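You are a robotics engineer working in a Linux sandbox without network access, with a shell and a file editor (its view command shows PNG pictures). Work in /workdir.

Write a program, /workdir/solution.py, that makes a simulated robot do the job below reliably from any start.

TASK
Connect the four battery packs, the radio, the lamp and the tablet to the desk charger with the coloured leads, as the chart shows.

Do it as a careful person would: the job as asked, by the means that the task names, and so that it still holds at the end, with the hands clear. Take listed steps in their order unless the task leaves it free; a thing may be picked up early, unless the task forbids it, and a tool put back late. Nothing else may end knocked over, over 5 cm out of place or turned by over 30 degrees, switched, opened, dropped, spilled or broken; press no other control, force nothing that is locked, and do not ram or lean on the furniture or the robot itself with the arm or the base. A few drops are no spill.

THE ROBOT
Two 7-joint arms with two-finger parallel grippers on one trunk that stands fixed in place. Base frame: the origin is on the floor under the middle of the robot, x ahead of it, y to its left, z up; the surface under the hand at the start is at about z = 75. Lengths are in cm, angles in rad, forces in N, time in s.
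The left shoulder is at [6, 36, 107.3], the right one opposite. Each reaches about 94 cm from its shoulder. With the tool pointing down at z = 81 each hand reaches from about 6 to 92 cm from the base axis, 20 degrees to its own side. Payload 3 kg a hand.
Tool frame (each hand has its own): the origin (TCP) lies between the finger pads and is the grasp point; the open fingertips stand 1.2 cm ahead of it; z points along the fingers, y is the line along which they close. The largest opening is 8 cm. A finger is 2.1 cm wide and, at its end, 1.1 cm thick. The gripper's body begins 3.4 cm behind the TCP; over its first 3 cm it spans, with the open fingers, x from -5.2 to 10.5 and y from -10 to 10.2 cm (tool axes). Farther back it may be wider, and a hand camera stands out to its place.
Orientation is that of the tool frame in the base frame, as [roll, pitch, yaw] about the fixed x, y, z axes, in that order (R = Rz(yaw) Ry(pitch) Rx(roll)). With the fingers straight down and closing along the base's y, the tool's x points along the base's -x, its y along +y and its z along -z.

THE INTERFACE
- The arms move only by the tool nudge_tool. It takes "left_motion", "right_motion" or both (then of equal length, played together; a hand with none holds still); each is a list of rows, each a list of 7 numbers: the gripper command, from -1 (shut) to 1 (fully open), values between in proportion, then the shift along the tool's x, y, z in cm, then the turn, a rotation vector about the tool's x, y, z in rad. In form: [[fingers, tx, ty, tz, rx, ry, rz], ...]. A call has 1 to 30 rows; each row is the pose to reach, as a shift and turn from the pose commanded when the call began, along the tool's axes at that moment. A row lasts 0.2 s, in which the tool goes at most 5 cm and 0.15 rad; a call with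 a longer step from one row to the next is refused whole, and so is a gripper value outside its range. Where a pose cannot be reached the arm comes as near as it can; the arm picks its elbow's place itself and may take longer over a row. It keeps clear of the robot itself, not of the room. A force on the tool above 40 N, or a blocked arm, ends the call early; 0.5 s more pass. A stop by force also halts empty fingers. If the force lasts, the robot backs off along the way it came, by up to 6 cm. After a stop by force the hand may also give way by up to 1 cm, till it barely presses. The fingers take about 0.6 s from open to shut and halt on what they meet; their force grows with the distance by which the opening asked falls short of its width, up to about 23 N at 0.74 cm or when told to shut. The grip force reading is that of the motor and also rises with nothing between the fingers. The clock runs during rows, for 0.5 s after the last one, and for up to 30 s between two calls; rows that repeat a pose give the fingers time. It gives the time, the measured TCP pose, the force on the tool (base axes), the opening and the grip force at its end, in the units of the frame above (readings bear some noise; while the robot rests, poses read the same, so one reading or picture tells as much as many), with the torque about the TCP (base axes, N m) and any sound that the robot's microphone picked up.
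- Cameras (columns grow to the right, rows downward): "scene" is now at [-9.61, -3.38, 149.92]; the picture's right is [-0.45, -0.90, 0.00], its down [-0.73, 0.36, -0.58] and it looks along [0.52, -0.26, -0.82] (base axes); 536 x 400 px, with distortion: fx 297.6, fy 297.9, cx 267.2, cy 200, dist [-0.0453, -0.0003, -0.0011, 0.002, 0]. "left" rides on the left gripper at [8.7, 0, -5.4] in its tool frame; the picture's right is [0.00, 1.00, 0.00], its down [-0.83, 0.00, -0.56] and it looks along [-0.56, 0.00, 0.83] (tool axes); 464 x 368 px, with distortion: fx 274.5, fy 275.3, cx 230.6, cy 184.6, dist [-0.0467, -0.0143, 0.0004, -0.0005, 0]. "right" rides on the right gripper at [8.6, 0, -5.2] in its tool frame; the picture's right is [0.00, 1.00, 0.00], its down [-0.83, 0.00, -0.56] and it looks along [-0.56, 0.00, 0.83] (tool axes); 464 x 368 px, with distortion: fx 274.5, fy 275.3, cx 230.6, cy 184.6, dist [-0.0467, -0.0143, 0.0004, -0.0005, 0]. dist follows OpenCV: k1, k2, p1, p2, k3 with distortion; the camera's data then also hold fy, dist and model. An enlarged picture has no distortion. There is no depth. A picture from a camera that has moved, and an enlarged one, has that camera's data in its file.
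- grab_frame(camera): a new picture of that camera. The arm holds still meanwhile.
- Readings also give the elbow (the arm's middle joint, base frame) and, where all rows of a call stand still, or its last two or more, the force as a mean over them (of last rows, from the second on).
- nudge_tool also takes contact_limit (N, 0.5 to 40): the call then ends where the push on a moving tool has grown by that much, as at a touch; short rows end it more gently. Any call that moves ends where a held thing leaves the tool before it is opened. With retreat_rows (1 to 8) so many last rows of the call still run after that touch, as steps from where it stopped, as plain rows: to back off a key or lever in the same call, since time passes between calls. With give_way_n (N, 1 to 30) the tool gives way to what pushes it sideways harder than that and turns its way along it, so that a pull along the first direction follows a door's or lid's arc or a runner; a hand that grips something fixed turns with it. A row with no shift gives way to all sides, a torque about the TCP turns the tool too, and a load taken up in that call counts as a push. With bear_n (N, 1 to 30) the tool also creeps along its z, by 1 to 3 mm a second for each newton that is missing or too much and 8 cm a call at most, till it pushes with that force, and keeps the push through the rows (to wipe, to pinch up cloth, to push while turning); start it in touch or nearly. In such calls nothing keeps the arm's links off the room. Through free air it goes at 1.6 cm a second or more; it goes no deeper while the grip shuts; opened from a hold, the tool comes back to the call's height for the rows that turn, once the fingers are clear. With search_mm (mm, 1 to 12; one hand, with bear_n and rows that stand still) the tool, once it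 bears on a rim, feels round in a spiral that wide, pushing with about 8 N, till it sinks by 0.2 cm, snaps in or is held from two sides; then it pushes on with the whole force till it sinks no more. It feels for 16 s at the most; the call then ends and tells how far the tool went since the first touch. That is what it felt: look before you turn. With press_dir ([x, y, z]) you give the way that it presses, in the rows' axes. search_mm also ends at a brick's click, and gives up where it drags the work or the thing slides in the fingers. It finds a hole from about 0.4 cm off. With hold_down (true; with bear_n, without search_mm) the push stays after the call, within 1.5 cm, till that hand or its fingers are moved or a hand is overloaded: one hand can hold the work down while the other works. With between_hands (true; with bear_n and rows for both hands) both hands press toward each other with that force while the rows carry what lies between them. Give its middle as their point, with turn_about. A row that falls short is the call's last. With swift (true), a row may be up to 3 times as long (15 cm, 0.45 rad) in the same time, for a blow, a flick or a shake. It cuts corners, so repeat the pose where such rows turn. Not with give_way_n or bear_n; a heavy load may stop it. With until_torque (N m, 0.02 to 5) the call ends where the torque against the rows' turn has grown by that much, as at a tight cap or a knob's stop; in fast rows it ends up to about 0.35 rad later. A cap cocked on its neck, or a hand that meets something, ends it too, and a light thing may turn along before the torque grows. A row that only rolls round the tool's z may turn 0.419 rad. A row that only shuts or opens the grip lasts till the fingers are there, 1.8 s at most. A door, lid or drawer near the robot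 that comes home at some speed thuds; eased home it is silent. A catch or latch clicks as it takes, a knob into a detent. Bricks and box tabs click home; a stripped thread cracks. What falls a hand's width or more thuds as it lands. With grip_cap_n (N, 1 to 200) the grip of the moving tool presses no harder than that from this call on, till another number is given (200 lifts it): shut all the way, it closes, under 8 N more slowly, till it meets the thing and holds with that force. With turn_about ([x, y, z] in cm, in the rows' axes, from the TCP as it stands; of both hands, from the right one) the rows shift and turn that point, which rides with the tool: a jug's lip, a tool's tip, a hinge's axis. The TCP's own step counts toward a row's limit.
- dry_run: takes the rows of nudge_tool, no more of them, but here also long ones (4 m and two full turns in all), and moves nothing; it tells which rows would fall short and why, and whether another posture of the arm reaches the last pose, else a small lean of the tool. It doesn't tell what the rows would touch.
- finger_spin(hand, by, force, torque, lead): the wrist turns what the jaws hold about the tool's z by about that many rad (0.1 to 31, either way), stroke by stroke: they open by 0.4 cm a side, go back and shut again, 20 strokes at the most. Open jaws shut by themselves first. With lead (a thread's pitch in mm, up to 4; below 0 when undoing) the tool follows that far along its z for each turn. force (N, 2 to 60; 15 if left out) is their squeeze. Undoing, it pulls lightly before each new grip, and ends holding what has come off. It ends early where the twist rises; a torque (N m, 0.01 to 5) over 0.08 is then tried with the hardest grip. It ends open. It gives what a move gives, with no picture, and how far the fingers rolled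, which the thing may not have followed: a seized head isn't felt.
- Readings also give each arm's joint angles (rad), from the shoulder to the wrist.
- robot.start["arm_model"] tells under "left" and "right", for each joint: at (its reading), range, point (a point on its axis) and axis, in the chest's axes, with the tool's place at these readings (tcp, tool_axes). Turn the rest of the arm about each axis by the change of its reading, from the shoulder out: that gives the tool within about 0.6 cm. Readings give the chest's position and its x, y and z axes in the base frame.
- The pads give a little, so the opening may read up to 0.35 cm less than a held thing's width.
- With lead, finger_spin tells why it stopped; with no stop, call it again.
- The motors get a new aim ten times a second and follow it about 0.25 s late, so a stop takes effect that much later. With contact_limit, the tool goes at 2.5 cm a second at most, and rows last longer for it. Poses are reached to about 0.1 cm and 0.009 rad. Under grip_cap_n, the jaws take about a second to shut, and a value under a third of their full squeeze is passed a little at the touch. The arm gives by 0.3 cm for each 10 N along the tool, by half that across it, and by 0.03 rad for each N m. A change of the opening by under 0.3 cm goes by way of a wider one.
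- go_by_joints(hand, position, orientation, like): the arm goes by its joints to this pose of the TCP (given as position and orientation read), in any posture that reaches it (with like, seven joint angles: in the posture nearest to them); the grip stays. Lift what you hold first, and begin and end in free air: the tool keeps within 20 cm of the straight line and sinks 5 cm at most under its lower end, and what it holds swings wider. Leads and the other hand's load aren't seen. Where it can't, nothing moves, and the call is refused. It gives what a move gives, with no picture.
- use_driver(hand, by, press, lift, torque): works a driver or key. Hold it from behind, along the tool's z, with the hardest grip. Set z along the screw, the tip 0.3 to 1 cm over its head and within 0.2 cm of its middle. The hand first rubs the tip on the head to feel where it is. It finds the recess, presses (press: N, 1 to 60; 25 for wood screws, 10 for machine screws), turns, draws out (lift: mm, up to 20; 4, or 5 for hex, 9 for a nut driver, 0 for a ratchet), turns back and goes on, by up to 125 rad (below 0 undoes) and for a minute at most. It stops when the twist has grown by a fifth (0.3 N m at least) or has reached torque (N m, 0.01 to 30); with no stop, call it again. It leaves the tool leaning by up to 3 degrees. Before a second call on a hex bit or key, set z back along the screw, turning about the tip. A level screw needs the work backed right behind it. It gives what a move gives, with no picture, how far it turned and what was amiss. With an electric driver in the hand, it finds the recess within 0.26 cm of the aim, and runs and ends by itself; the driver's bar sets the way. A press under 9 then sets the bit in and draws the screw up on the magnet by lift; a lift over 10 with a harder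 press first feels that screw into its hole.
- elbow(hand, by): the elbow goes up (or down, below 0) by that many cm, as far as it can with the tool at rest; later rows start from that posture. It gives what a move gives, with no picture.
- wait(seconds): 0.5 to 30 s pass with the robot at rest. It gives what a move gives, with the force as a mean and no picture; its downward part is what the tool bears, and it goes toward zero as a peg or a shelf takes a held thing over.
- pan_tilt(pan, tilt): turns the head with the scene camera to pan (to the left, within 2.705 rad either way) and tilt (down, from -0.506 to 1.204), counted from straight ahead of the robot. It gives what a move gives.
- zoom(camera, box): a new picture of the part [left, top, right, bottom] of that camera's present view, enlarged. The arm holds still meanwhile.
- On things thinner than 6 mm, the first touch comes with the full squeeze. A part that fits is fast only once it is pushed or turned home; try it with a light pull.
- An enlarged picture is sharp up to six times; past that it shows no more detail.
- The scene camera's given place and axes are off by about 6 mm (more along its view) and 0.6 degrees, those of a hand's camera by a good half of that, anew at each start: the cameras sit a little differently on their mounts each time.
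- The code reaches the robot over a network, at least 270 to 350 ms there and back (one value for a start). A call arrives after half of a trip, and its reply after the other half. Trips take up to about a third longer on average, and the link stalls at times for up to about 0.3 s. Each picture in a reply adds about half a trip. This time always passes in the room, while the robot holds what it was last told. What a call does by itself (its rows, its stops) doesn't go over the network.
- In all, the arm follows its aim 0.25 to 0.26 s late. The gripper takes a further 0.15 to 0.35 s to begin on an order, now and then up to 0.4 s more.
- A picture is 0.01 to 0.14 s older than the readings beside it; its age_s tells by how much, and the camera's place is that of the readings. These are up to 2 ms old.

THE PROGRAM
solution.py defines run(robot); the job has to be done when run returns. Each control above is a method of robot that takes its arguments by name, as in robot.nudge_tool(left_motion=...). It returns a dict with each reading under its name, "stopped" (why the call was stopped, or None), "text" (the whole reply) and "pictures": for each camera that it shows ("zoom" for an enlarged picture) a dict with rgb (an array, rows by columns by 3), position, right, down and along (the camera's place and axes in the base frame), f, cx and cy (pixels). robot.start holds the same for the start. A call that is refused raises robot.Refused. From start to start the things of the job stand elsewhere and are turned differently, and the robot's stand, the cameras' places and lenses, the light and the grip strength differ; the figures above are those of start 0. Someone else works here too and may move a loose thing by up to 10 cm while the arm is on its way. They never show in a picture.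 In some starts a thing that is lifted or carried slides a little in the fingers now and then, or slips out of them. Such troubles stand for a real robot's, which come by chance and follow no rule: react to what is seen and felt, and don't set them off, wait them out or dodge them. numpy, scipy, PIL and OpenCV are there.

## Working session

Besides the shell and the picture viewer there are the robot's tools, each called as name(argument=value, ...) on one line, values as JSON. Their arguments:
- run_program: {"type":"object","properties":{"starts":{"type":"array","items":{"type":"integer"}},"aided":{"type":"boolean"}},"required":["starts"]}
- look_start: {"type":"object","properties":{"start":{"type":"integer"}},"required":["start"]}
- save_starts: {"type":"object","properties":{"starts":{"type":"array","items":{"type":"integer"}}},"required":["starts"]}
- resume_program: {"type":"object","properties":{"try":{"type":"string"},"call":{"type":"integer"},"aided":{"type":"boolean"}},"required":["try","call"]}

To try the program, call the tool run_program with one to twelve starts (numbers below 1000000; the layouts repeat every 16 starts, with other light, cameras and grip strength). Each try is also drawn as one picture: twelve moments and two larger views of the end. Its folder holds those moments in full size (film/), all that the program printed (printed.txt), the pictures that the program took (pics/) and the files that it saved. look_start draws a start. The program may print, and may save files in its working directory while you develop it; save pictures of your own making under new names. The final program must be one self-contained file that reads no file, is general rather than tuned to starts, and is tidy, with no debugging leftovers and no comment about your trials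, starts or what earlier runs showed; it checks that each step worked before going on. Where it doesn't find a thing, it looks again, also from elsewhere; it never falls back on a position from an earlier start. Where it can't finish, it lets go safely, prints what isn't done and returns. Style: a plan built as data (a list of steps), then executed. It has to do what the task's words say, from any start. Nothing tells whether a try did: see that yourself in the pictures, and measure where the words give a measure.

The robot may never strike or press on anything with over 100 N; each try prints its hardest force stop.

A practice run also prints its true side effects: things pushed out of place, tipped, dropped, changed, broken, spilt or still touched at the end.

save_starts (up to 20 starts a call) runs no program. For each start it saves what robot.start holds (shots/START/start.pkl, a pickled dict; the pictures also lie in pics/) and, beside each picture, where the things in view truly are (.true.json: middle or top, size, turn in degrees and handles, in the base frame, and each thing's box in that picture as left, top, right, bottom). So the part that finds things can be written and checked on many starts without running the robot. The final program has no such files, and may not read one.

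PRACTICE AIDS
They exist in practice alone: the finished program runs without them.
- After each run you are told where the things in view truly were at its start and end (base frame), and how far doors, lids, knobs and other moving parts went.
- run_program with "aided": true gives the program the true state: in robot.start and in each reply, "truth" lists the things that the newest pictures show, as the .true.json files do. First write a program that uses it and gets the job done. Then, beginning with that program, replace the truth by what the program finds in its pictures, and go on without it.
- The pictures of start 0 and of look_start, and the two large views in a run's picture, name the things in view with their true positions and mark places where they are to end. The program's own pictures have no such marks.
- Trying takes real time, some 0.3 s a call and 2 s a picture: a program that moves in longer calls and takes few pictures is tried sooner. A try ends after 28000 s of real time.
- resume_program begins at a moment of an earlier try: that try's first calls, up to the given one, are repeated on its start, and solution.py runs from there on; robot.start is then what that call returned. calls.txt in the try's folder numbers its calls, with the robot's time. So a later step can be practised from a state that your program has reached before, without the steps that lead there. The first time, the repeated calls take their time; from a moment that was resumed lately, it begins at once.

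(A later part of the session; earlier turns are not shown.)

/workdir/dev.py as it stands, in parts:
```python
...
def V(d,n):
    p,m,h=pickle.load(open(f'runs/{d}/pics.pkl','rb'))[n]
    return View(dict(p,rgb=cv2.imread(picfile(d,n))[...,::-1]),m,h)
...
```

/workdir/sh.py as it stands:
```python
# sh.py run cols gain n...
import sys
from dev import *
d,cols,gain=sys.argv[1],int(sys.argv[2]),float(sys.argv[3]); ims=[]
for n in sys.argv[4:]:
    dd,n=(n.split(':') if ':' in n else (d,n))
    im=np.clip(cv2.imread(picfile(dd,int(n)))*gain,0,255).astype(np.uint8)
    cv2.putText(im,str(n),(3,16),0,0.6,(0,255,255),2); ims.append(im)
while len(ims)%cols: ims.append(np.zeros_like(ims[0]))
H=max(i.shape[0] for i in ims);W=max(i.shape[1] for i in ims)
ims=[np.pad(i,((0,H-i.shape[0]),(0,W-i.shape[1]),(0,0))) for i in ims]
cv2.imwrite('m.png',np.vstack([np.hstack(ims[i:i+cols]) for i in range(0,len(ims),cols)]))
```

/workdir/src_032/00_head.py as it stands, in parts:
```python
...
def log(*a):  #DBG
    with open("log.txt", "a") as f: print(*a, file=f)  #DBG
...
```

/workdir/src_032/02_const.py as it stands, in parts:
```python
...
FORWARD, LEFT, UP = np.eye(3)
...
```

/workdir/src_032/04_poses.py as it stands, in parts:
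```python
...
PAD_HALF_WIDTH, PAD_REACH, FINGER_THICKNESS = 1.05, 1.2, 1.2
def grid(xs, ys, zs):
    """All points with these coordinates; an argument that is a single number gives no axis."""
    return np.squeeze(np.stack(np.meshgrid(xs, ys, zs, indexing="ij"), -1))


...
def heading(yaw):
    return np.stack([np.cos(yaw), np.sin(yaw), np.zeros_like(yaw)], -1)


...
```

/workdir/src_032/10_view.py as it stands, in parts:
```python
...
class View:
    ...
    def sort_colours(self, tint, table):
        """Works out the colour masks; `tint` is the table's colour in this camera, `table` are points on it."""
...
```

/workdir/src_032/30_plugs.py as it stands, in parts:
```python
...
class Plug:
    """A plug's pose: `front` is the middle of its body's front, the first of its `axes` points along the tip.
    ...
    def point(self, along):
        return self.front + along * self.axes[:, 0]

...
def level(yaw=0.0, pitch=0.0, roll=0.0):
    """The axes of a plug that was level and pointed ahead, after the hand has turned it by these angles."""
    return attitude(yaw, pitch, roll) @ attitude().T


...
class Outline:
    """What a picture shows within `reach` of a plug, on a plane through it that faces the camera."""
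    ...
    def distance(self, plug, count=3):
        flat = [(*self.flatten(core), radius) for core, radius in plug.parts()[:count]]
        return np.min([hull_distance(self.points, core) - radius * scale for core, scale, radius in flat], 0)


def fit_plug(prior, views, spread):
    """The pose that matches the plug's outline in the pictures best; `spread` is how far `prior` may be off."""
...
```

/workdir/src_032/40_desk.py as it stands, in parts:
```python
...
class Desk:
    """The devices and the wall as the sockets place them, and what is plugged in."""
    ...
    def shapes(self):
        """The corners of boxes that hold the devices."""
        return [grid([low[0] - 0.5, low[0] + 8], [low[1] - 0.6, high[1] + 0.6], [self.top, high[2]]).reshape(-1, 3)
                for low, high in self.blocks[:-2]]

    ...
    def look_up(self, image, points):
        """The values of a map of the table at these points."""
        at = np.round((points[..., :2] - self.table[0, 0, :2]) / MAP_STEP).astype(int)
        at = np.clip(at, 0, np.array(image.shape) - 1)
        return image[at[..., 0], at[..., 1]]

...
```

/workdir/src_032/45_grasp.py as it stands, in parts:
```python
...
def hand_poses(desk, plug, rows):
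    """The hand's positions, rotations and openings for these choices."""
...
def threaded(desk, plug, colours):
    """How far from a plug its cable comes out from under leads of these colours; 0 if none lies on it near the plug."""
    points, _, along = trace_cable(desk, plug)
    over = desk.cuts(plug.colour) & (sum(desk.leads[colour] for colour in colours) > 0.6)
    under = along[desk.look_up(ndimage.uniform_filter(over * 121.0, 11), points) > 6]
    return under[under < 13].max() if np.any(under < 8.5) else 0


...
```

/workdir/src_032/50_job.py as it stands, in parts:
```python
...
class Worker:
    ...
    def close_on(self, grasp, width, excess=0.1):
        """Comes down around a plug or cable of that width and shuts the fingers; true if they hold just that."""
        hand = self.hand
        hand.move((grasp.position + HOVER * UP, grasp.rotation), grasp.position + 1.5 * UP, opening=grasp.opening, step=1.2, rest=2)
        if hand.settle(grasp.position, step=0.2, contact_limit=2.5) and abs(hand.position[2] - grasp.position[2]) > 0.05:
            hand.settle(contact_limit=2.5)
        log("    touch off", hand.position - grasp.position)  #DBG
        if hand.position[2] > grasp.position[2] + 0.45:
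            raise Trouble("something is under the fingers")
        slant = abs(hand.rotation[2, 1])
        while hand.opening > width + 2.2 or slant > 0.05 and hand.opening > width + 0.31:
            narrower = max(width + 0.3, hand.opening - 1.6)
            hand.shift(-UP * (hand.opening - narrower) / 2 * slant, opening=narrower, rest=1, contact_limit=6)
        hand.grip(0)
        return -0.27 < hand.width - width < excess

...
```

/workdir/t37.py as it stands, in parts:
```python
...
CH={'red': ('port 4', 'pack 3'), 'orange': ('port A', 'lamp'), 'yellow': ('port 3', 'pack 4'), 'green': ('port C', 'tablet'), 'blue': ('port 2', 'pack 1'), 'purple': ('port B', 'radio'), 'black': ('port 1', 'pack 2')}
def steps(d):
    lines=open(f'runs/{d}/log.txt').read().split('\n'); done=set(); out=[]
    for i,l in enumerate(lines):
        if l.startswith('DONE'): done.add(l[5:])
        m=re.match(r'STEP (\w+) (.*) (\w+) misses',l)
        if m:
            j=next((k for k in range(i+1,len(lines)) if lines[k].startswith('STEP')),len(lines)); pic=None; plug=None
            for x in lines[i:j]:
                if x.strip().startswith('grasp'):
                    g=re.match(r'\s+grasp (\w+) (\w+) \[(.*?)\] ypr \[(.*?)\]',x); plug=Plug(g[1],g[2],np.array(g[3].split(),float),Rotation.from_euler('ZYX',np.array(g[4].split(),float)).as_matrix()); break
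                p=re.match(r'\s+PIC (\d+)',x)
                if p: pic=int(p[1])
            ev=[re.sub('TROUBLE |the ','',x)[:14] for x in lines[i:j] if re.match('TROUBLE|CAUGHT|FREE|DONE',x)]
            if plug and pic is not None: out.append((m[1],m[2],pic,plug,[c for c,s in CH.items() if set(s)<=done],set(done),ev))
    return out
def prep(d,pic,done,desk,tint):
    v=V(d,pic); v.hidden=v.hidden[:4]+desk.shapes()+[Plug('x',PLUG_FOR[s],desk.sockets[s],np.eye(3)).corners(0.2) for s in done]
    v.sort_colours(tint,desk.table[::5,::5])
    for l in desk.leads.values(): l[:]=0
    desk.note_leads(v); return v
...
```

```bash
cd /workdir && cat > t39.py <<'EOF'
import re,glob,sys
import numpy as np
rows=[]
for d in sorted(glob.glob('runs/02[78]_start*')+glob.glob('runs/03[12]_start*')):
    pic=None
    for l in open(d+'/log.txt'):
        p=re.match(r'\s+PIC (\d+)',l)
        if p: pic=int(p[1])
        m=re.match(r'CHECK (.*?) (\w+) (round|flat|small) \[(.*?)\] ypr \[(.*?)\] m([-\d.]+) \[(.*?)\]',l)
        if m:
            off=np.array(m[7].split(),float); yaw=float(m[5].split()[0]); mt=float(m[6])
            rows.append((d[5:],pic,m[1],m[2],mt,off,yaw))
print(len(rows))
for r in rows:
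    if not (r[4]>0.6 and r[5][0]>-0.25 and abs(r[5][1])<0.2 and abs(r[6])<0.15): print(*r)
EOF
python t39.py
```

```text
908
027_start141 109 pack 1 blue 0.0 [0. 0. 0.] 0.0
027_start141 109 pack 2 black 0.0 [-0.    0.02  0.  ] -0.02
027_start141 109 pack 3 red 0.0 [0.01 0.01 0.  ] -0.0
027_start141 109 pack 4 yellow 0.0 [0. 0. 0.] -0.01
027_start141 110 pack 1 blue 0.5 [ 0.06 -0.04 -0.  ] 0.04
027_start141 110 pack 2 black 0.46 [0.2  0.01 0.  ] -0.01
027_start141 110 pack 3 red 0.51 [0.12 0.01 0.  ] -0.0
027_start141 110 pack 4 yellow 0.5 [ 0.15 -0.    0.  ] 0.0
027_start141 111 port 1 black 0.55 [0.14 0.04 0.  ] -0.02
027_start141 111 port 2 blue 0.59 [0.14 0.05 0.  ] -0.02
027_start141 111 port 3 yellow 0.6 [0.14 0.02 0.  ] -0.01
027_start141 111 port 4 red 0.58 [ 0.13  0.02 -0.  ] -0.01
027_start152 89 pack 1 blue 0.47 [-0.03 -0.01 -0.  ] 0.01
027_start152 89 pack 2 black 0.42 [0.01 0.01 0.  ] -0.01
027_start152 89 pack 3 red 0.46 [-0.04 -0.01 -0.  ] 0.01
027_start152 89 pack 4 yellow 0.46 [0.09 0.01 0.  ] -0.01
028_start146 100 pack 1 blue 0.58 [0.06 0.03 0.  ] 0.01
028_start146 100 pack 2 black 0.58 [ 0.08 -0.01 -0.  ] 0.02
028_start146 100 pack 3 red 0.59 [ 0.15  0.02 -0.  ] -0.0
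028_start146 100 pack 4 yellow 0.59 [ 0.14  0.01 -0.  ] -0.0
028_start168 49 pack 3 red 0.0 [0.7  0.04 0.01] 0.02
028_start168 50 pack 3 red 0.0 [1.15 0.02 0.  ] -0.02
028_start168 51 pack 3 red 0.0 [1.15 0.   0.  ] -0.0
028_start168 52 port 4 red 0.0 [1.45 0.01 0.  ] -0.0
028_start168 53 port 4 red 0.0 [1.45 0.01 0.  ] -0.0
028_start168 54 port 4 red 0.0 [ 1.45 -0.    0.  ] 0.0
028_start168 124 pack 1 blue 0.45 [0.03 0.   0.  ] -0.0
028_start168 124 pack 2 black 0.43 [ 0.04 -0.01 -0.  ] 0.01
028_start168 124 pack 3 red 0.47 [-0.04 -0.   -0.  ] 0.0
028_start168 124 pack 4 yellow 0.46 [0.07 0.01 0.  ] -0.01
028_start173 100 pack 1 blue 0.0 [0. 0. 0.] 0.0
028_start173 100 pack 2 black 0.0 [0.05 0.04 0.  ] -0.03
028_start173 100 pack 3 red 0.0 [0.05 0.   0.  ] -0.0
028_start173 100 pack 4 yellow 0.0 [-0.09 -0.02 -0.  ] 0.01
028_start173 101 pack 1 blue 0.49 [ 0.1  -0.03 -0.  ] 0.03
028_start173 101 pack 2 black 0.48 [0.08 0.03 0.  ] -0.02
028_start173 101 pack 3 red 0.21 [0.36 0.01 0.  ] 0.0
028_start173 101 pack 4 yellow 0.57 [-0.12 -0.01 -0.  ] 0.02
028_start173 102 pack 3 red 0.29 [0.16 0.01 0.  ] -0.0
028_start173 103 port 1 black 0.56 [0.15 0.02 0.  ] -0.01
028_start173 103 port 4 red 0.6 [ 0.1   0.01 -0.  ] -0.01
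028_start173 140 pack 1 blue 0.0 [0. 0. 0.] 0.0
028_start173 140 pack 2 black 0.0 [0.02 0.03 0.  ] -0.02
028_start173 140 pack 4 yellow 0.43 [-0.11 -0.02 -0.  ] 0.02
028_start173 141 pack 1 blue 0.47 [ 0.03 -0.04 -0.  ] 0.03
028_start173 141 pack 2 black 0.45 [0.13 0.03 0.  ] -0.03
028_start173 142 port 1 black 0.56 [0.13 0.03 0.  ] -0.01
028_start173 179 pack 1 blue 0.0 [0. 0. 0.] 0.0
028_start173 179 pack 2 black 0.0 [0.02 0.02 0.  ] -0.02
028_start173 179 pack 4 yellow 0.43 [-0.1  -0.02 -0.  ] 0.01
028_start173 180 pack 1 blue 0.46 [ 0.04 -0.04 -0.  ] 0.03
028_start173 180 pack 2 black 0.44 [0.16 0.04 0.  ] -0.03
028_start173 181 port 1 black 0.56 [0.12 0.03 0.  ] -0.01
028_start173 181 port 4 red 0.6 [ 0.08  0.02 -0.  ] -0.01
028_start173 218 pack 1 blue 0.0 [0. 0. 0.] 0.0
028_start173 218 pack 2 black 0.0 [0.02 0.03 0.  ] -0.02
028_start173 218 pack 4 yellow 0.0 [-0.04 -0.02 -0.  ] 0.01
028_start173 219 pack 1 blue 0.48 [ 0.09 -0.03 -0.  ] 0.02
028_start173 219 pack 2 black 0.47 [0.14 0.04 0.  ] -0.03
028_start173 219 pack 4 yellow 0.55 [-0.13  0.   -0.  ] 0.01
028_start173 220 port 1 black 0.54 [0.16 0.01 0.  ] -0.01
028_start173 220 port 2 blue 0.6 [0.12 0.03 0.  ] -0.02
028_start173 220 port 3 yellow 0.6 [ 0.12  0.01 -0.  ] 0.0
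028_start173 220 port 4 red 0.59 [ 0.11  0.01 -0.  ] -0.01
028_start173 257 pack 1 blue 0.0 [0. 0. 0.] 0.0
028_start173 257 pack 2 black 0.0 [-0.01  0.03  0.  ] -0.02
028_start173 257 pack 4 yellow 0.0 [-0.04 -0.02 -0.  ] 0.01
028_start173 258 pack 1 blue 0.49 [ 0.08 -0.04 -0.  ] 0.03
028_start173 258 pack 2 black 0.47 [0.07 0.03 0.  ] -0.02
028_start173 258 pack 4 yellow 0.58 [-0.15 -0.01 -0.  ] 0.02
028_start173 259 port 1 black 0.56 [0.14 0.04 0.  ] -0.01
031_start157 98 pack 1 blue 0.0 [0. 0. 0.] 0.0
031_start157 98 pack 2 black 0.0 [0.03 0.   0.  ] -0.0
031_start157 98 pack 3 red 0.0 [0.03 0.01 0.  ] -0.01
031_start157 98 pack 4 yellow 0.0 [0.05 0.   0.  ] -0.0
031_start157 99 pack 1 blue 0.51 [0.09 0.01 0.  ] -0.0
031_start157 99 pack 2 black 0.48 [ 0.12 -0.01 -0.  ] 0.0
031_start157 99 pack 3 red 0.5 [ 0.12 -0.    0.  ] -0.0
031_start157 99 pack 4 yellow 0.52 [0.1  0.01 0.  ] -0.0
031_start157 100 port 1 black 0.55 [ 0.16  0.02 -0.  ] -0.0
031_start172 90 port A orange 0.85 [-0.17 -0.19 -0.01] 0.19
031_start172 91 lamp orange 0.51 [ 0.48  0.4  -0.02] -0.17
031_start172 92 lamp orange 0.53 [0.46 0.37 0.01] -0.19
031_start175 97 lamp orange 0.89 [-0.3   0.14 -0.01] -0.15
031_start175 98 lamp orange 0.83 [-0.25  0.14  0.  ] -0.13
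031_start184 105 pack 1 blue 0.43 [0.01 0.   0.  ] -0.0
031_start184 105 pack 2 black 0.43 [-0.13 -0.02 -0.  ] 0.02
031_start184 105 pack 3 red 0.45 [-0.04 -0.01 -0.  ] 0.01
031_start184 105 pack 4 yellow 0.47 [-0.04  0.   -0.  ] -0.0
031_start189 103 pack 2 black 0.0 [0.03 0.   0.  ] 0.0
031_start189 104 pack 2 black 0.45 [ 0.23 -0.03 -0.  ] 0.02
031_start189 105 port 1 black 0.52 [0.09 0.05 0.  ] -0.03
031_start189 105 port 2 blue 0.55 [0.12 0.01 0.  ] 0.0
031_start189 106 port B purple 0.0 [1.45 0.02 0.  ] -0.01
031_start189 107 port B purple 0.0 [1.45 0.01 0.  ] -0.01
031_start189 108 port B purple 0.0 [ 1.45 -0.    0.  ] 0.0
031_start189 146 pack 1 blue 0.0 [0. 0. 0.] 0.0
031_start189 146 pack 2 black 0.0 [ 0.06 -0.   -0.  ] 0.01
031_start189 146 pack 3 red 0.0 [0. 0. 0.] -0.01
031_start189 146 pack 4 yellow 0.0 [-0.02  0.   -0.  ] -0.0
031_start189 147 pack 1 blue 0.49 [0.07 0.   0.  ] 0.0
031_start189 147 pack 2 black 0.46 [ 0.25 -0.03 -0.  ] 0.02
031_start189 147 pack 3 red 0.49 [ 0.16 -0.01  0.  ] 0.0
031_start189 147 pack 4 yellow 0.5 [ 0.15 -0.    0.  ] 0.0
031_start189 148 port 1 black 0.55 [0.08 0.05 0.  ] -0.02
031_start189 148 port 2 blue 0.6 [0.13 0.02 0.  ] -0.0
031_start189 148 port 3 yellow 0.59 [0.13 0.03 0.  ] -0.02
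031_start189 148 port 4 red 0.57 [ 0.15  0.01 -0.  ] 0.0
031_start193 98 port B purple 0.83 [-0.14 -0.15  0.  ] 0.16
031_start193 99 radio purple 0.0 [1.45 0.02 0.  ] -0.02
031_start193 100 radio purple 0.0 [ 1.45 -0.    0.  ] 0.0
031_start193 101 radio purple 0.0 [ 1.45 -0.01  0.  ] 0.01
031_start193 143 port B purple 0.85 [-0.26 -0.19  0.  ] 0.18
031_start193 144 port B purple 0.83 [-0.27 -0.16  0.  ] 0.17
032_start200 93 pack 1 blue 0.44 [ 0.08 -0.   -0.  ] 0.0
032_start200 93 pack 2 black 0.41 [0.12 0.02 0.  ] -0.02
032_start200 93 pack 3 red 0.45 [ 0.1  -0.01 -0.  ] 0.0
032_start200 93 pack 4 yellow 0.46 [ 0.07 -0.    0.  ] 0.0
032_start204 92 port A orange 0.81 [-0.23 -0.27 -0.01] 0.23
032_start204 93 port A orange 0.74 [-0.16 -0.31  0.  ] 0.22
032_start205 101 pack 1 blue 0.0 [0. 0. 0.] 0.0
032_start205 101 pack 2 black 0.0 [-0.07 -0.01 -0.  ] 0.01
032_start205 101 pack 3 red 0.0 [-0.01 -0.01 -0.  ] 0.01
032_start205 101 pack 4 yellow 0.0 [ 0.02 -0.01 -0.  ] 0.01
032_start205 102 pack 1 blue 0.51 [ 0.04 -0.    0.  ] 0.01
032_start205 102 pack 2 black 0.49 [ 0.1  -0.01 -0.  ] 0.01
032_start205 102 pack 3 red 0.51 [ 0.09 -0.   -0.  ] 0.0
032_start205 102 pack 4 yellow 0.51 [0.11 0.   0.  ] 0.0
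032_start205 103 port 1 black 0.57 [ 0.11  0.01 -0.  ] 0.0
032_start205 103 port 4 red 0.59 [ 0.1   0.01 -0.  ] -0.0
032_start208 124 port 1 black 0.0 [1.45 0.01 0.  ] -0.02
032_start208 125 port 1 black 0.0 [ 1.45 -0.    0.  ] -0.01
032_start208 126 port 1 black 0.0 [ 1.45 -0.02  0.  ] 0.01
032_start209 97 radio purple 0.81 [-0.18  0.23  0.01] -0.18
032_start209 98 radio purple 0.82 [-0.23  0.22 -0.  ] -0.19
032_start220 90 port A orange 0.83 [-0.16 -0.14 -0.01] 0.16
032_start220 91 lamp orange 0.59 [ 0.27  0.38 -0.02] -0.19
032_start220 92 lamp orange 0.67 [-0.37  0.13  0.  ] -0.18
032_start221 107 pack 1 blue 0.0 [0. 0. 0.] 0.0
032_start221 107 pack 2 black 0.0 [0.02 0.01 0.  ] -0.01
032_start221 107 pack 3 red 0.0 [ 0.03 -0.    0.  ] -0.0
032_start221 107 pack 4 yellow 0.0 [0.06 0.   0.  ] -0.0
032_start221 108 pack 1 blue 0.48 [ 0.05 -0.01 -0.  ] 0.01
032_start221 108 pack 2 black 0.46 [ 0.16 -0.01  0.  ] 0.01
032_start221 108 pack 3 red 0.5 [ 0.05 -0.01 -0.  ] 0.01
032_start221 108 pack 4 yellow 0.48 [0.12 0.01 0.  ] -0.0
032_start221 109 port 1 black 0.52 [0.14 0.01 0.  ] -0.0
032_start221 109 port 2 blue 0.57 [0.13 0.02 0.  ] 0.0
032_start221 109 port 3 yellow 0.58 [0.13 0.   0.  ] 0.01
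032_start221 109 port 4 red 0.57 [ 0.13  0.01 -0.  ] 0.0
032_start225 98 port A orange 0.85 [-0.23 -0.19 -0.01] 0.19
```

```bash
cd /workdir && grep -c "pop" runs/031_start172/log.txt runs/031_start175/log.txt runs/032_start204/log.txt runs/032_start209/log.txt runs/032_start225/log.txt; python sh.py 031_start172 4 1.6 90 91 92 031_start175:97 031_start175:98 031_start193:143 032_start204:92 032_start204:93 032_start209:97 032_start209:98 032_start225:98 032_start220:90
```

```text
runs/031_start172/log.txt:0
runs/031_start175/log.txt:0
runs/032_start204/log.txt:0
runs/032_start209/log.txt:0
runs/032_start225/log.txt:0
```

View /workdir/m.png

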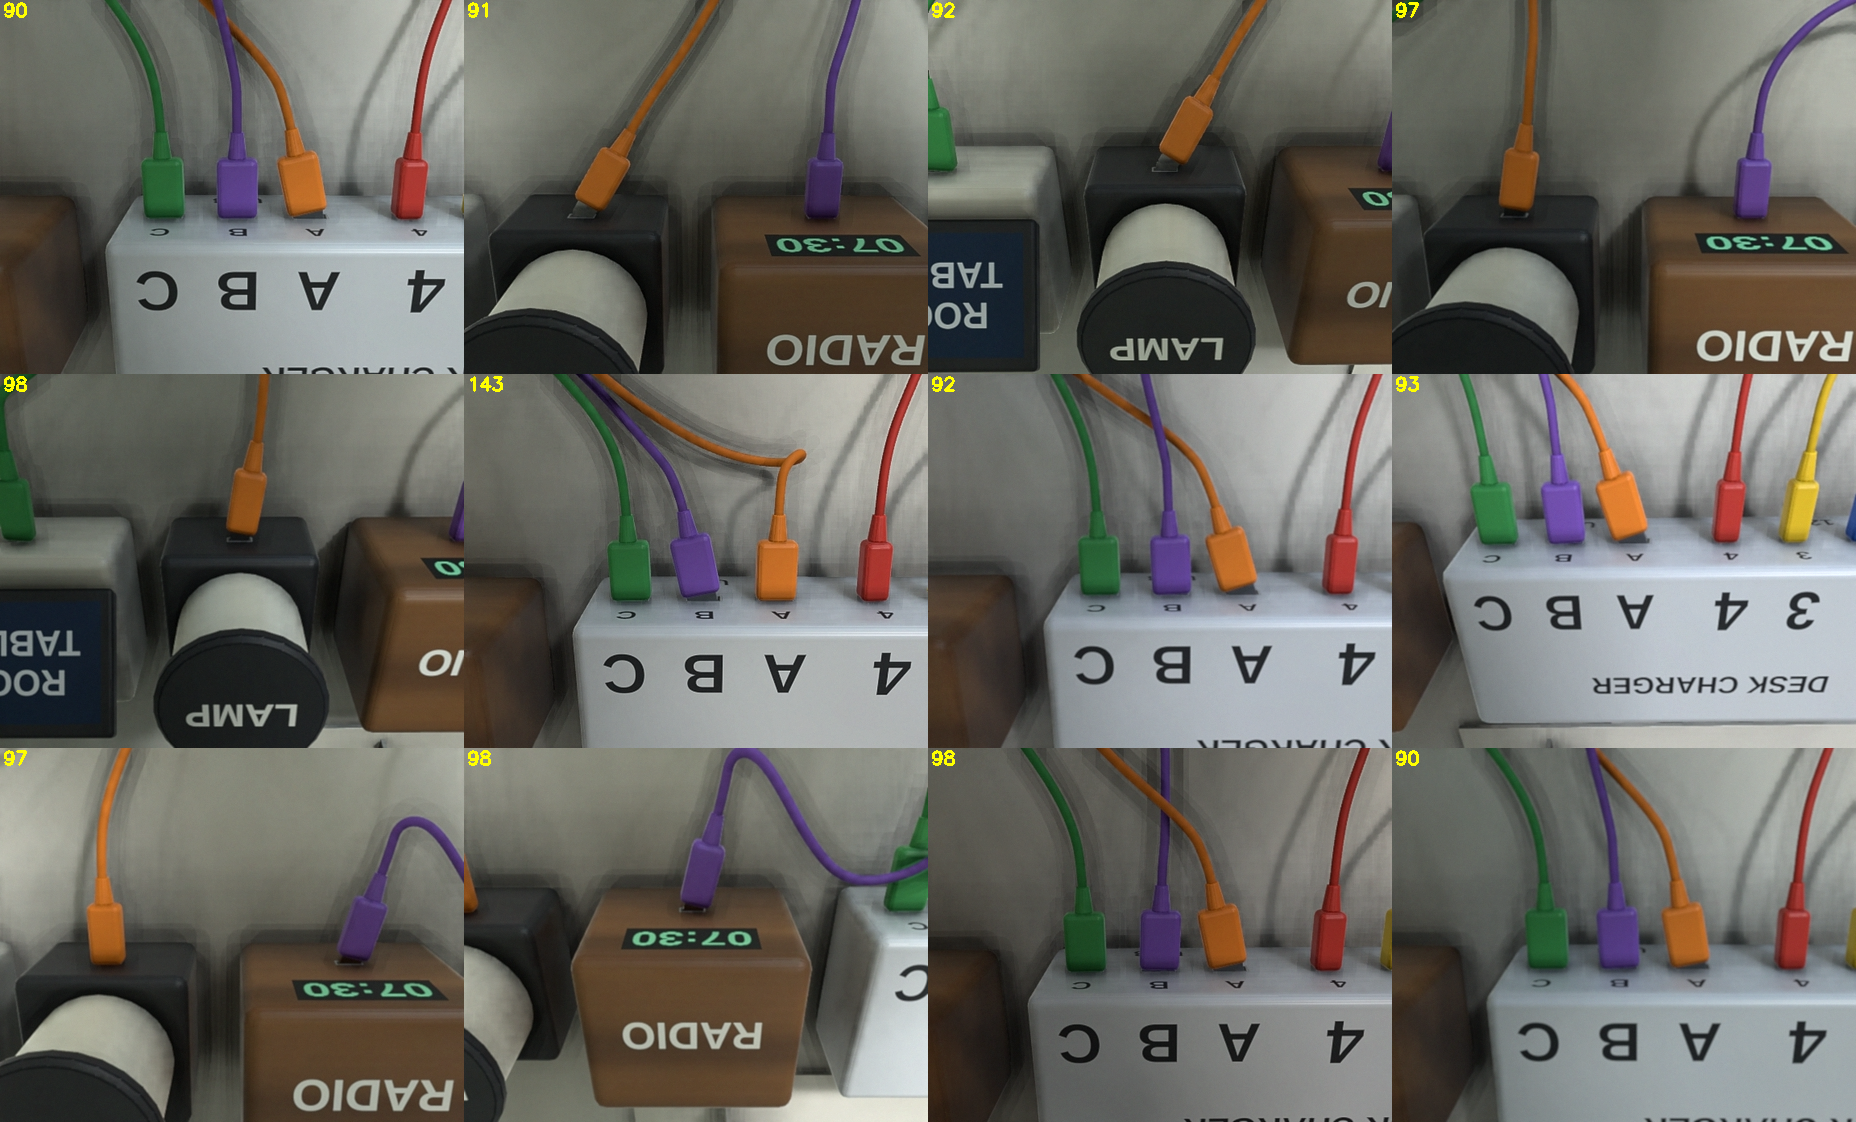

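```bash
cd /workdir && cat > t40.py <<'EOF'
from dev import *
from multiprocessing import Pool
log=lambda *a:None
def checks(d):
    pic=None; out=[]
    for l in open(f'runs/{d}/log.txt'):
        p=re.match(r'\s+PIC (\d+)',l)
        if p: pic=int(p[1])
        m=re.match(r'CHECK (.*?) (\w+) (round|flat|small) ',l)
        if m: out.append((pic,m[1],m[2],m[3]))
    return out
WIDE=np.array([0.6,0.3,0.05,0.03,0.03,0.3])
def fit(prior,view):
    seen=fit_plug(prior,[view],WIDE)
    o=Outline(view,seen,0.6)
    if len(o.own)<80: return seen,0,o.visible
    pair=np.array([0.5-0.5*np.tanh(o.distance(seen)/0.06),o.own])
    return seen,pair.min(0).sum()/(pair.max(0).sum()+1e-6),o.visible
def one(d):
    tint=pickle.load(open(f'runs/{d}/tint.pkl','rb')); desk=Desk(pickle.load(open(f'runs/{d}/desk.pkl','rb'))[1]); res=[]; views={}
    for pic,s,c,k in checks(d):
        if pic not in views:
            v=V(d,pic); v.hidden=v.hidden[:4]+desk.shapes(); views[pic]=v.sort_colours(tint,desk.table[::5,::5])
        v=views[pic]
        fits=[fit(Plug(c,k,desk.sockets[s]-out*heading(y),level(y)),v) for y,out in ((0,0),(0.35,0.4),(-0.35,0.4))]
        seen,iou,vis=max(fits,key=lambda f:f[1])
        res.append((d,pic,s,c,iou,vis,*(seen.front-desk.sockets[s])[:2],seen.yaw,*(seen.point(-seen.length)-desk.sockets[s]+seen.length*FORWARD)[:2],*(v.position-desk.sockets[s])))
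    return res
if __name__=='__main__':
    ds=[d[5:] for d in sorted(glob.glob('runs/02[78]_start*')+glob.glob('runs/03[12]_start*')) if glob.glob(d+'/pics/*.png')]
    r=sum(Pool(2).map(one,ds),[]); pickle.dump(r,open('t40.pkl','wb')); print(len(r))
EOF
time python t40.py; python - <<'EOF'
import pickle,numpy as np
np.set_printoptions(precision=2,suppress=True,linewidth=200)
r=pickle.load(open('/workdir/t40.pkl','rb'))
for s in sorted({x[2] for x in r}):
    a=np.array([x[4:11] for x in r if x[2]==s and x[5]>0.25])
    print(s,len(a),*[np.percentile(a[:,i],[5,50,95]) for i in (0,1,5,6,4)])
EOF
```

```text
908
lamp 66 [0.94 0.95 0.96] [0.44 0.47 0.58] [-0.29 -0.03  0.02] [-0.03  0.03  0.76] [-0.4  -0.01 -0.  ]
pack 1 47 [0.93 0.93 0.95] [0.39 0.46 0.48] [0.03 0.08 0.13] [-0.1   0.01  0.04] [0.01 0.02 0.05]
pack 2 45 [0.9  0.91 0.91] [0.39 0.44 0.48] [0.04 0.16 0.22] [-0.06 -0.    0.03] [0.01 0.01 0.03]
pack 3 47 [0.93 0.94 0.94] [0.4  0.46 0.5 ] [0.02 0.1  0.14] [-0.09 -0.    0.04] [-0.02 -0.01  0.02]
pack 4 47 [0.92 0.93 0.94] [0.4  0.45 0.49] [-0.    0.08  0.12] [-0.06 -0.    0.04] [-0.02 -0.01 -0.  ]
port 1 51 [0.88 0.89 0.9 ] [0.39 0.43 0.47] [0.08 0.15 0.21] [-0.02  0.03  0.13] [-0.02  0.01  0.03]
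port 2 54 [0.94 0.95 0.95] [0.4  0.46 0.48] [0.04 0.09 0.12] [0.   0.03 0.08] [-0.01  0.01  0.01]
port 3 58 [0.94 0.95 0.96] [0.26 0.46 0.49] [0.04 0.08 0.12] [-0.03  0.01  0.06] [-0.02 -0.01  0.01]
port 4 54 [0.92 0.93 0.94] [0.4  0.45 0.48] [0.02 0.08 0.12] [-0.03  0.02  0.06] [-0.03 -0.02 -0.01]
port A 63 [0.94 0.94 0.95] [0.39 0.46 0.52] [-0.15 -0.05  0.02] [-0.63  0.02  0.22] [-0.06  0.01  0.23]
port B 63 [0.86 0.95 0.96] [0.41 0.47 0.52] [-0.14 -0.06 -0.01] [-0.41  0.04  0.16] [-0.03  0.    0.16]
port C 57 [0.93 0.94 0.95] [0.38 0.45 0.5 ] [-0.09 -0.04  0.01] [-0.27 -0.01  0.05] [-0.02  0.    0.09]
radio 63 [0.92 0.93 0.94] [0.44 0.47 0.51] [-0.11 -0.03  0.04] [-0.07  0.02  0.27] [-0.07  0.02  0.05]
tablet 53 [0.94 0.95 0.96] [0.43 0.48 0.51] [-0.12 -0.04  0.01] [0.22 0.28 0.4 ] [-0.13 -0.1  -0.09]
real	2m14.955s
user	4m15.459s
sys	0m2.406s
```

```bash
cd /workdir && python - <<'EOF'
import pickle,numpy as np
np.set_printoptions(precision=2,suppress=True,linewidth=200)
r=pickle.load(open('/workdir/t40.pkl','rb'))
print('low vis'); 
a=np.array([x[4:] for x in r])
for lo,hi in ((0,.02),(.02,.05),(.05,.1),(.1,.15),(.15,.25),(.25,1)):
    b=a[(a[:,1]>=lo)&(a[:,1]<hi)]
    print(lo,hi,len(b),'iou',np.percentile(b[:,0],[0,10,50,90]),'in',np.percentile(b[:,5],[0,10,50,90,100]),'aside',np.percentile(b[:,6],[0,10,90,100]),'yaw',np.percentile(b[:,4],[0,10,90,100]),'eye',np.median(b[:,7:],0))
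for x in r:
    if x[5]>0.1 and (x[4]<0.8 or x[9]<-0.2 or abs(x[10])>0.3 and x[2]!='tablet' or abs(x[8])>0.14): print(x[0][:3],x[0][9:],*x[1:4],np.array(x[4:11]))
EOF
```

```text
low vis
0 0.02 15 iou [0. 0. 0. 0.] in [-0.13 -0.03 -0.    0.45  1.15] aside [-0.02  0.    0.5   0.86] yaw [-0.33 -0.2   0.01  0.07] eye [-18.42 -11.8   20.04]
0.02 0.05 31 iou [0.   0.   0.87 0.94] in [-0.07 -0.04  0.02  1.45  1.46] aside [-0.36 -0.06  0.12  0.23] yaw [-0.04 -0.04  0.03  0.11] eye [-18.07  -2.43  20.51]
0.05 0.1 27 iou [0.   0.   0.92 0.94] in [-0.11 -0.09  0.08  1.45  1.46] aside [-0.1  -0.08  0.11  0.13] yaw [-0.08 -0.05  0.03  0.04] eye [-15.72  -4.67  20.15]
0.1 0.15 26 iou [0.89 0.91 0.93 0.94] in [-0.04  0.03  0.09  0.15  0.22] aside [-0.13 -0.11  0.06  0.12] yaw [-0.04 -0.02  0.04  0.06] eye [-13.91  -5.36  20.26]
0.15 0.25 41 iou [0.88 0.89 0.93 0.94] in [-0.15  0.08  0.12  0.15  0.16] aside [-0.06 -0.02  0.1   0.12] yaw [-0.02 -0.02  0.03  0.03] eye [-11.33  -2.89  20.18]
0.25 1 768 iou [0.74 0.91 0.94 0.95] in [-0.44 -0.08  0.03  0.14  0.24] aside [-0.87 -0.04  0.16  1.54] yaw [-0.62 -0.03  0.02  0.31] eye [-6.93  0.36 20.4 ]
027 144 92 port B purple [ 0.79  0.47 -0.1   0.05  0.01 -0.1   0.02]
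027 160 95 port B purple [ 0.74  0.48 -0.04  0.05  0.01 -0.04  0.02]
028 148 103 port B purple [ 0.95  0.52 -0.27 -0.04  0.17 -0.24 -0.44]
031 172 90 port A orange [ 0.95  0.53 -0.21 -0.1   0.24 -0.15 -0.64]
031 172 91 lamp orange [ 0.96  0.58 -0.5   0.33 -0.55 -0.16  1.53]
031 172 92 lamp orange [ 0.94  0.53 -0.41  0.35 -0.47 -0.16  1.39]
031 175 96 port B purple [ 0.79  0.45 -0.02  0.02  0.   -0.02  0.01]
031 175 97 lamp orange [ 0.97  0.59 -0.37  0.07 -0.19 -0.33  0.51]
031 175 98 lamp orange [ 0.96  0.56 -0.37  0.08 -0.17 -0.33  0.47]
031 184 107 port A orange [ 0.94  0.52 -0.14  0.11 -0.08 -0.14  0.3 ]
031 184 107 port C green [ 0.94  0.51 -0.15 -0.05  0.11 -0.13 -0.31]
031 189 109 radio purple [ 0.93  0.46 -0.05  0.13 -0.09 -0.04  0.34]
031 193 98 port B purple [ 0.96  0.5  -0.18 -0.09  0.19 -0.14 -0.52]
031 193 143 port B purple [ 0.96  0.53 -0.29 -0.13  0.21 -0.24 -0.61]
031 193 144 port B purple [ 0.96  0.51 -0.31 -0.1   0.21 -0.26 -0.57]
032 204 92 port A orange [ 0.96  0.56 -0.35 -0.16  0.31 -0.23 -0.87]
032 204 93 port A orange [ 0.95  0.52 -0.31 -0.18  0.31 -0.2  -0.87]
032 204 94 lamp orange [ 0.95  0.51 -0.11  0.05 -0.12 -0.1   0.33]
032 206 104 tablet green [ 0.95  0.54 -0.19  0.1  -0.15 -0.16  0.44]
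032 209 97 radio purple [ 0.93  0.58 -0.32  0.15 -0.24 -0.26  0.7 ]
032 209 98 radio purple [ 0.95  0.55 -0.31  0.12 -0.25 -0.24  0.69]
032 220 90 port A orange [ 0.96  0.48 -0.19 -0.05  0.2  -0.14 -0.52]
032 220 91 lamp orange [ 0.82  0.7  -0.84  0.19 -0.62 -0.4   1.54]
032 220 92 lamp orange [ 0.79  0.68 -0.83 -0.44 -0.59 -0.44  0.85]
032 222 112 tablet green [ 0.96  0.5  -0.1   0.13 -0.14 -0.08  0.46]
032 225 98 port A orange [ 0.95  0.53 -0.26 -0.11  0.23 -0.2  -0.64]
```

```bash
cd /workdir && cat > t41.py <<'EOF'
exec(open('t37.py').read().split("def steps")[0])
exec("def prep"+open('t37.py').read().split("def prep")[1].split("def one")[0])
def steps(d):
    lines=open(f'runs/{d}/log.txt').read().split('\n'); done=set(); out=[]
    for i,l in enumerate(lines):
        if l.startswith('DONE'): done.add(l[5:])
        m=re.match(r'STEP (\w+) (.*) (\w+) misses',l)
        if m:
            j=next((k for k in range(i+1,len(lines)) if lines[k].startswith('STEP')),len(lines)); pic=None; plug=None; row=None; closed=False
            for x in lines[i:j]:
                if 'touch off' in x: closed=True; break
                if x.startswith('TROUBLE'): break
                g=re.match(r'\s+grasp (\w+) (\w+) \[(.*?)\] ypr \[(.*?)\] m\S+ \(\[(.*?)\], (.*)\)',x)
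                if g:
                    plug=Plug(g[1],g[2],np.array(g[3].split(),float),Rotation.from_euler('ZYX',np.array(g[4].split(),float)).as_matrix()); row=np.array(g[5].split(','),float)
                p=re.match(r'\s+PIC (\d+)',x)
                if p and plug is None: pic=int(p[1])
            ev=[re.sub('TROUBLE |the ','',x)[:5] for x in lines[i:j] if re.match('TROUBLE|CAUGHT|FREE|DONE',x)]
            if closed and plug and pic is not None: out.append((m[1],m[2],pic,plug,row,[c for c,s in CH.items() if set(s)<=done],set(done),ev))
    return out
def one(d):
    tint=pickle.load(open(f'runs/{d}/tint.pkl','rb')); desk=Desk(pickle.load(open(f'runs/{d}/desk.pkl','rb'))[1]); res=[]
    for act,sock,pic,plug,row,con,done,ev in steps(d):
        if not con: continue
        prep(d,pic,done,desk,tint)
        pos,rot,op=[x[0] for x in hand_poses(desk,plug,row[None])]
        m=sum(desk.leads[c] for c in con if c!='black')+np.zeros_like(desk.leads['red'])
        def area(y0,y1):
            ys=np.arange(y0,y1,0.05); pts=grid(np.arange(-1.05,1.06,0.1),np.r_[ys,-ys],PAD_REACH)@rot.T+pos
            return desk.look_up(m,pts).sum()*0.1*0.05
        res.append((d,pic,act[:3],sock,plug.colour,threaded(desk,plug,con),area(0,op/2),area(op/2,op/2+1.1),row[4],ev))
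    return res
if __name__=='__main__':
    ds=[d[5:] for d in sorted(glob.glob('runs/02[78]_start*')+glob.glob('runs/03[12]_start*')) if glob.glob(d+'/pics/*.png')]
    r=sum(Pool(2).map(one,ds),[]); print(len(r))
    for x in r:
        bad=any(e[:4] in('CAUG','lead') for e in x[9])
        if not x[5] and (bad or x[6]>0.05 or x[7]>0.2): print(x[0][:3],x[0][9:],*x[1:5],f'in {x[6]:.2f} under {x[7]:.2f} lift {x[8]}',','.join(x[9]))
EOF
time python t41.py
```

```text
738
027 135 68 del pack 3 red in 0.09 under 0.87 lift 0.45 DONE 
027 140 84 del tablet green in 0.17 under 0.86 lift 0.0 DONE 
027 141 97 del port A orange in 0.74 under 0.02 lift 0.45 DONE 
027 145 75 sli tablet green in 0.79 under 0.00 lift 0.45 finge
027 145 77 sli tablet green in 0.51 under 0.43 lift 0.45 FREE
027 155 94 del port C green in 0.00 under 0.38 lift 0.0 DONE 
027 156 84 del tablet green in 0.16 under 0.83 lift 0.0 DONE 
027 161 101 sli tablet green in 0.84 under 0.00 lift 0.45 finge
027 161 103 sli tablet green in 0.64 under 0.30 lift 0.45 FREE
028 146 41 del pack 3 red in 0.00 under 0.00 lift 0.0 CAUGH,CAUGH,lead 
028 146 71 sli tablet green in 0.51 under 0.47 lift 0.45 FREE
028 149 71 del lamp orange in 0.06 under 0.00 lift 0.0 DONE 
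028 149 98 del port C green in 0.05 under 0.55 lift 0.0 DONE 
028 154 56 del port 1 black in 1.02 under 0.65 lift 0.45 FREE,CAUGH,FREE,CAUGH,lead 
028 154 58 del port 1 black in 0.69 under 0.96 lift 0.45 FREE,DONE 
028 168 62 del port 4 red in 2.52 under 0.00 lift 0.0 DONE 
028 168 68 del pack 3 red in 2.53 under 0.00 lift 0.0 DONE 
028 168 88 sli pack 2 black in 0.37 under 0.45 lift 0.45 FREE
028 168 99 del port 1 black in 0.44 under 1.41 lift 0.45 FREE,DONE 
028 177 77 sli tablet green in 0.82 under 0.00 lift 0.45 FREE,plug 
028 177 88 del port A orange in 0.26 under 0.72 lift 0.45 DONE 
031 172 83 del tablet green in 0.79 under 0.09 lift 0.0 CAUGH,CAUGH,lead 
031 175 91 del tablet green in 0.00 under 0.80 lift 0.0 DONE 
031 184 65 del port 1 black in 0.11 under 1.12 lift 0.45 FREE,plug 
031 184 75 del pack 2 black in 0.19 under 0.47 lift 0.45 plug 
031 184 102 del port B purple in 0.07 under 0.79 lift 0.0 DONE 
031 189 114 sli port B purple in 3.38 under 0.00 lift 0.0 
031 189 128 del port B purple in 3.60 under 0.00 lift 0.0 DONE 
031 191 79 sli tablet green in 0.71 under 0.32 lift 0.45 FREE
031 192 65 del port A orange in 0.03 under 0.35 lift 0.0 DONE 
031 193 80 sli tablet green in 0.90 under 0.00 lift 0.45 FREE,lead 
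031 193 82 sli tablet green in 0.94 under 0.06 lift 0.45 lead 
032 200 68 del pack 2 black in 0.65 under 0.61 lift 0.45 DONE 
032 204 83 del tablet green in 0.94 under 0.00 lift 0.45 CAUGH,CAUGH,lead 
032 204 85 del tablet green in 0.99 under 0.01 lift 0.0 CAUGH,CAUGH,lead 
032 204 87 del tablet green in 0.00 under 0.85 lift 0.0 DONE 
032 208 45 del port 3 yellow in 0.00 under 0.00 lift 0.45 CAUGH,DONE 
032 208 94 del port A orange in 0.02 under 0.34 lift 0.0 somet
032 208 133 sli port 1 black in 0.55 under 0.81 lift 0.45 FREE
032 209 77 sli tablet green in 0.87 under 0.00 lift 0.45 FREE,lead 
032 209 79 sli tablet green in 0.92 under 0.10 lift 0.45 
032 209 85 del port A orange in 0.39 under 0.66 lift 0.0 DONE 
032 209 91 del tablet green in 0.00 under 0.25 lift 0.0 DONE 
032 220 83 del tablet green in 0.81 under 0.18 lift 0.0 CAUGH,CAUGH,lead 
032 223 86 del tablet green in 0.00 under 0.60 lift 0.0 DONE 
032 225 79 sli tablet green in 0.86 under 0.00 lift 0.45 FREE
032 225 91 del tablet green in 1.05 under 0.01 lift 0.0 CAUGH,CAUGH,lead 
032 225 93 del tablet green in 0.00 under 0.40 lift 0.0 DONE 
real	1m58.250s
user	2m57.160s
sys	0m37.871s
```

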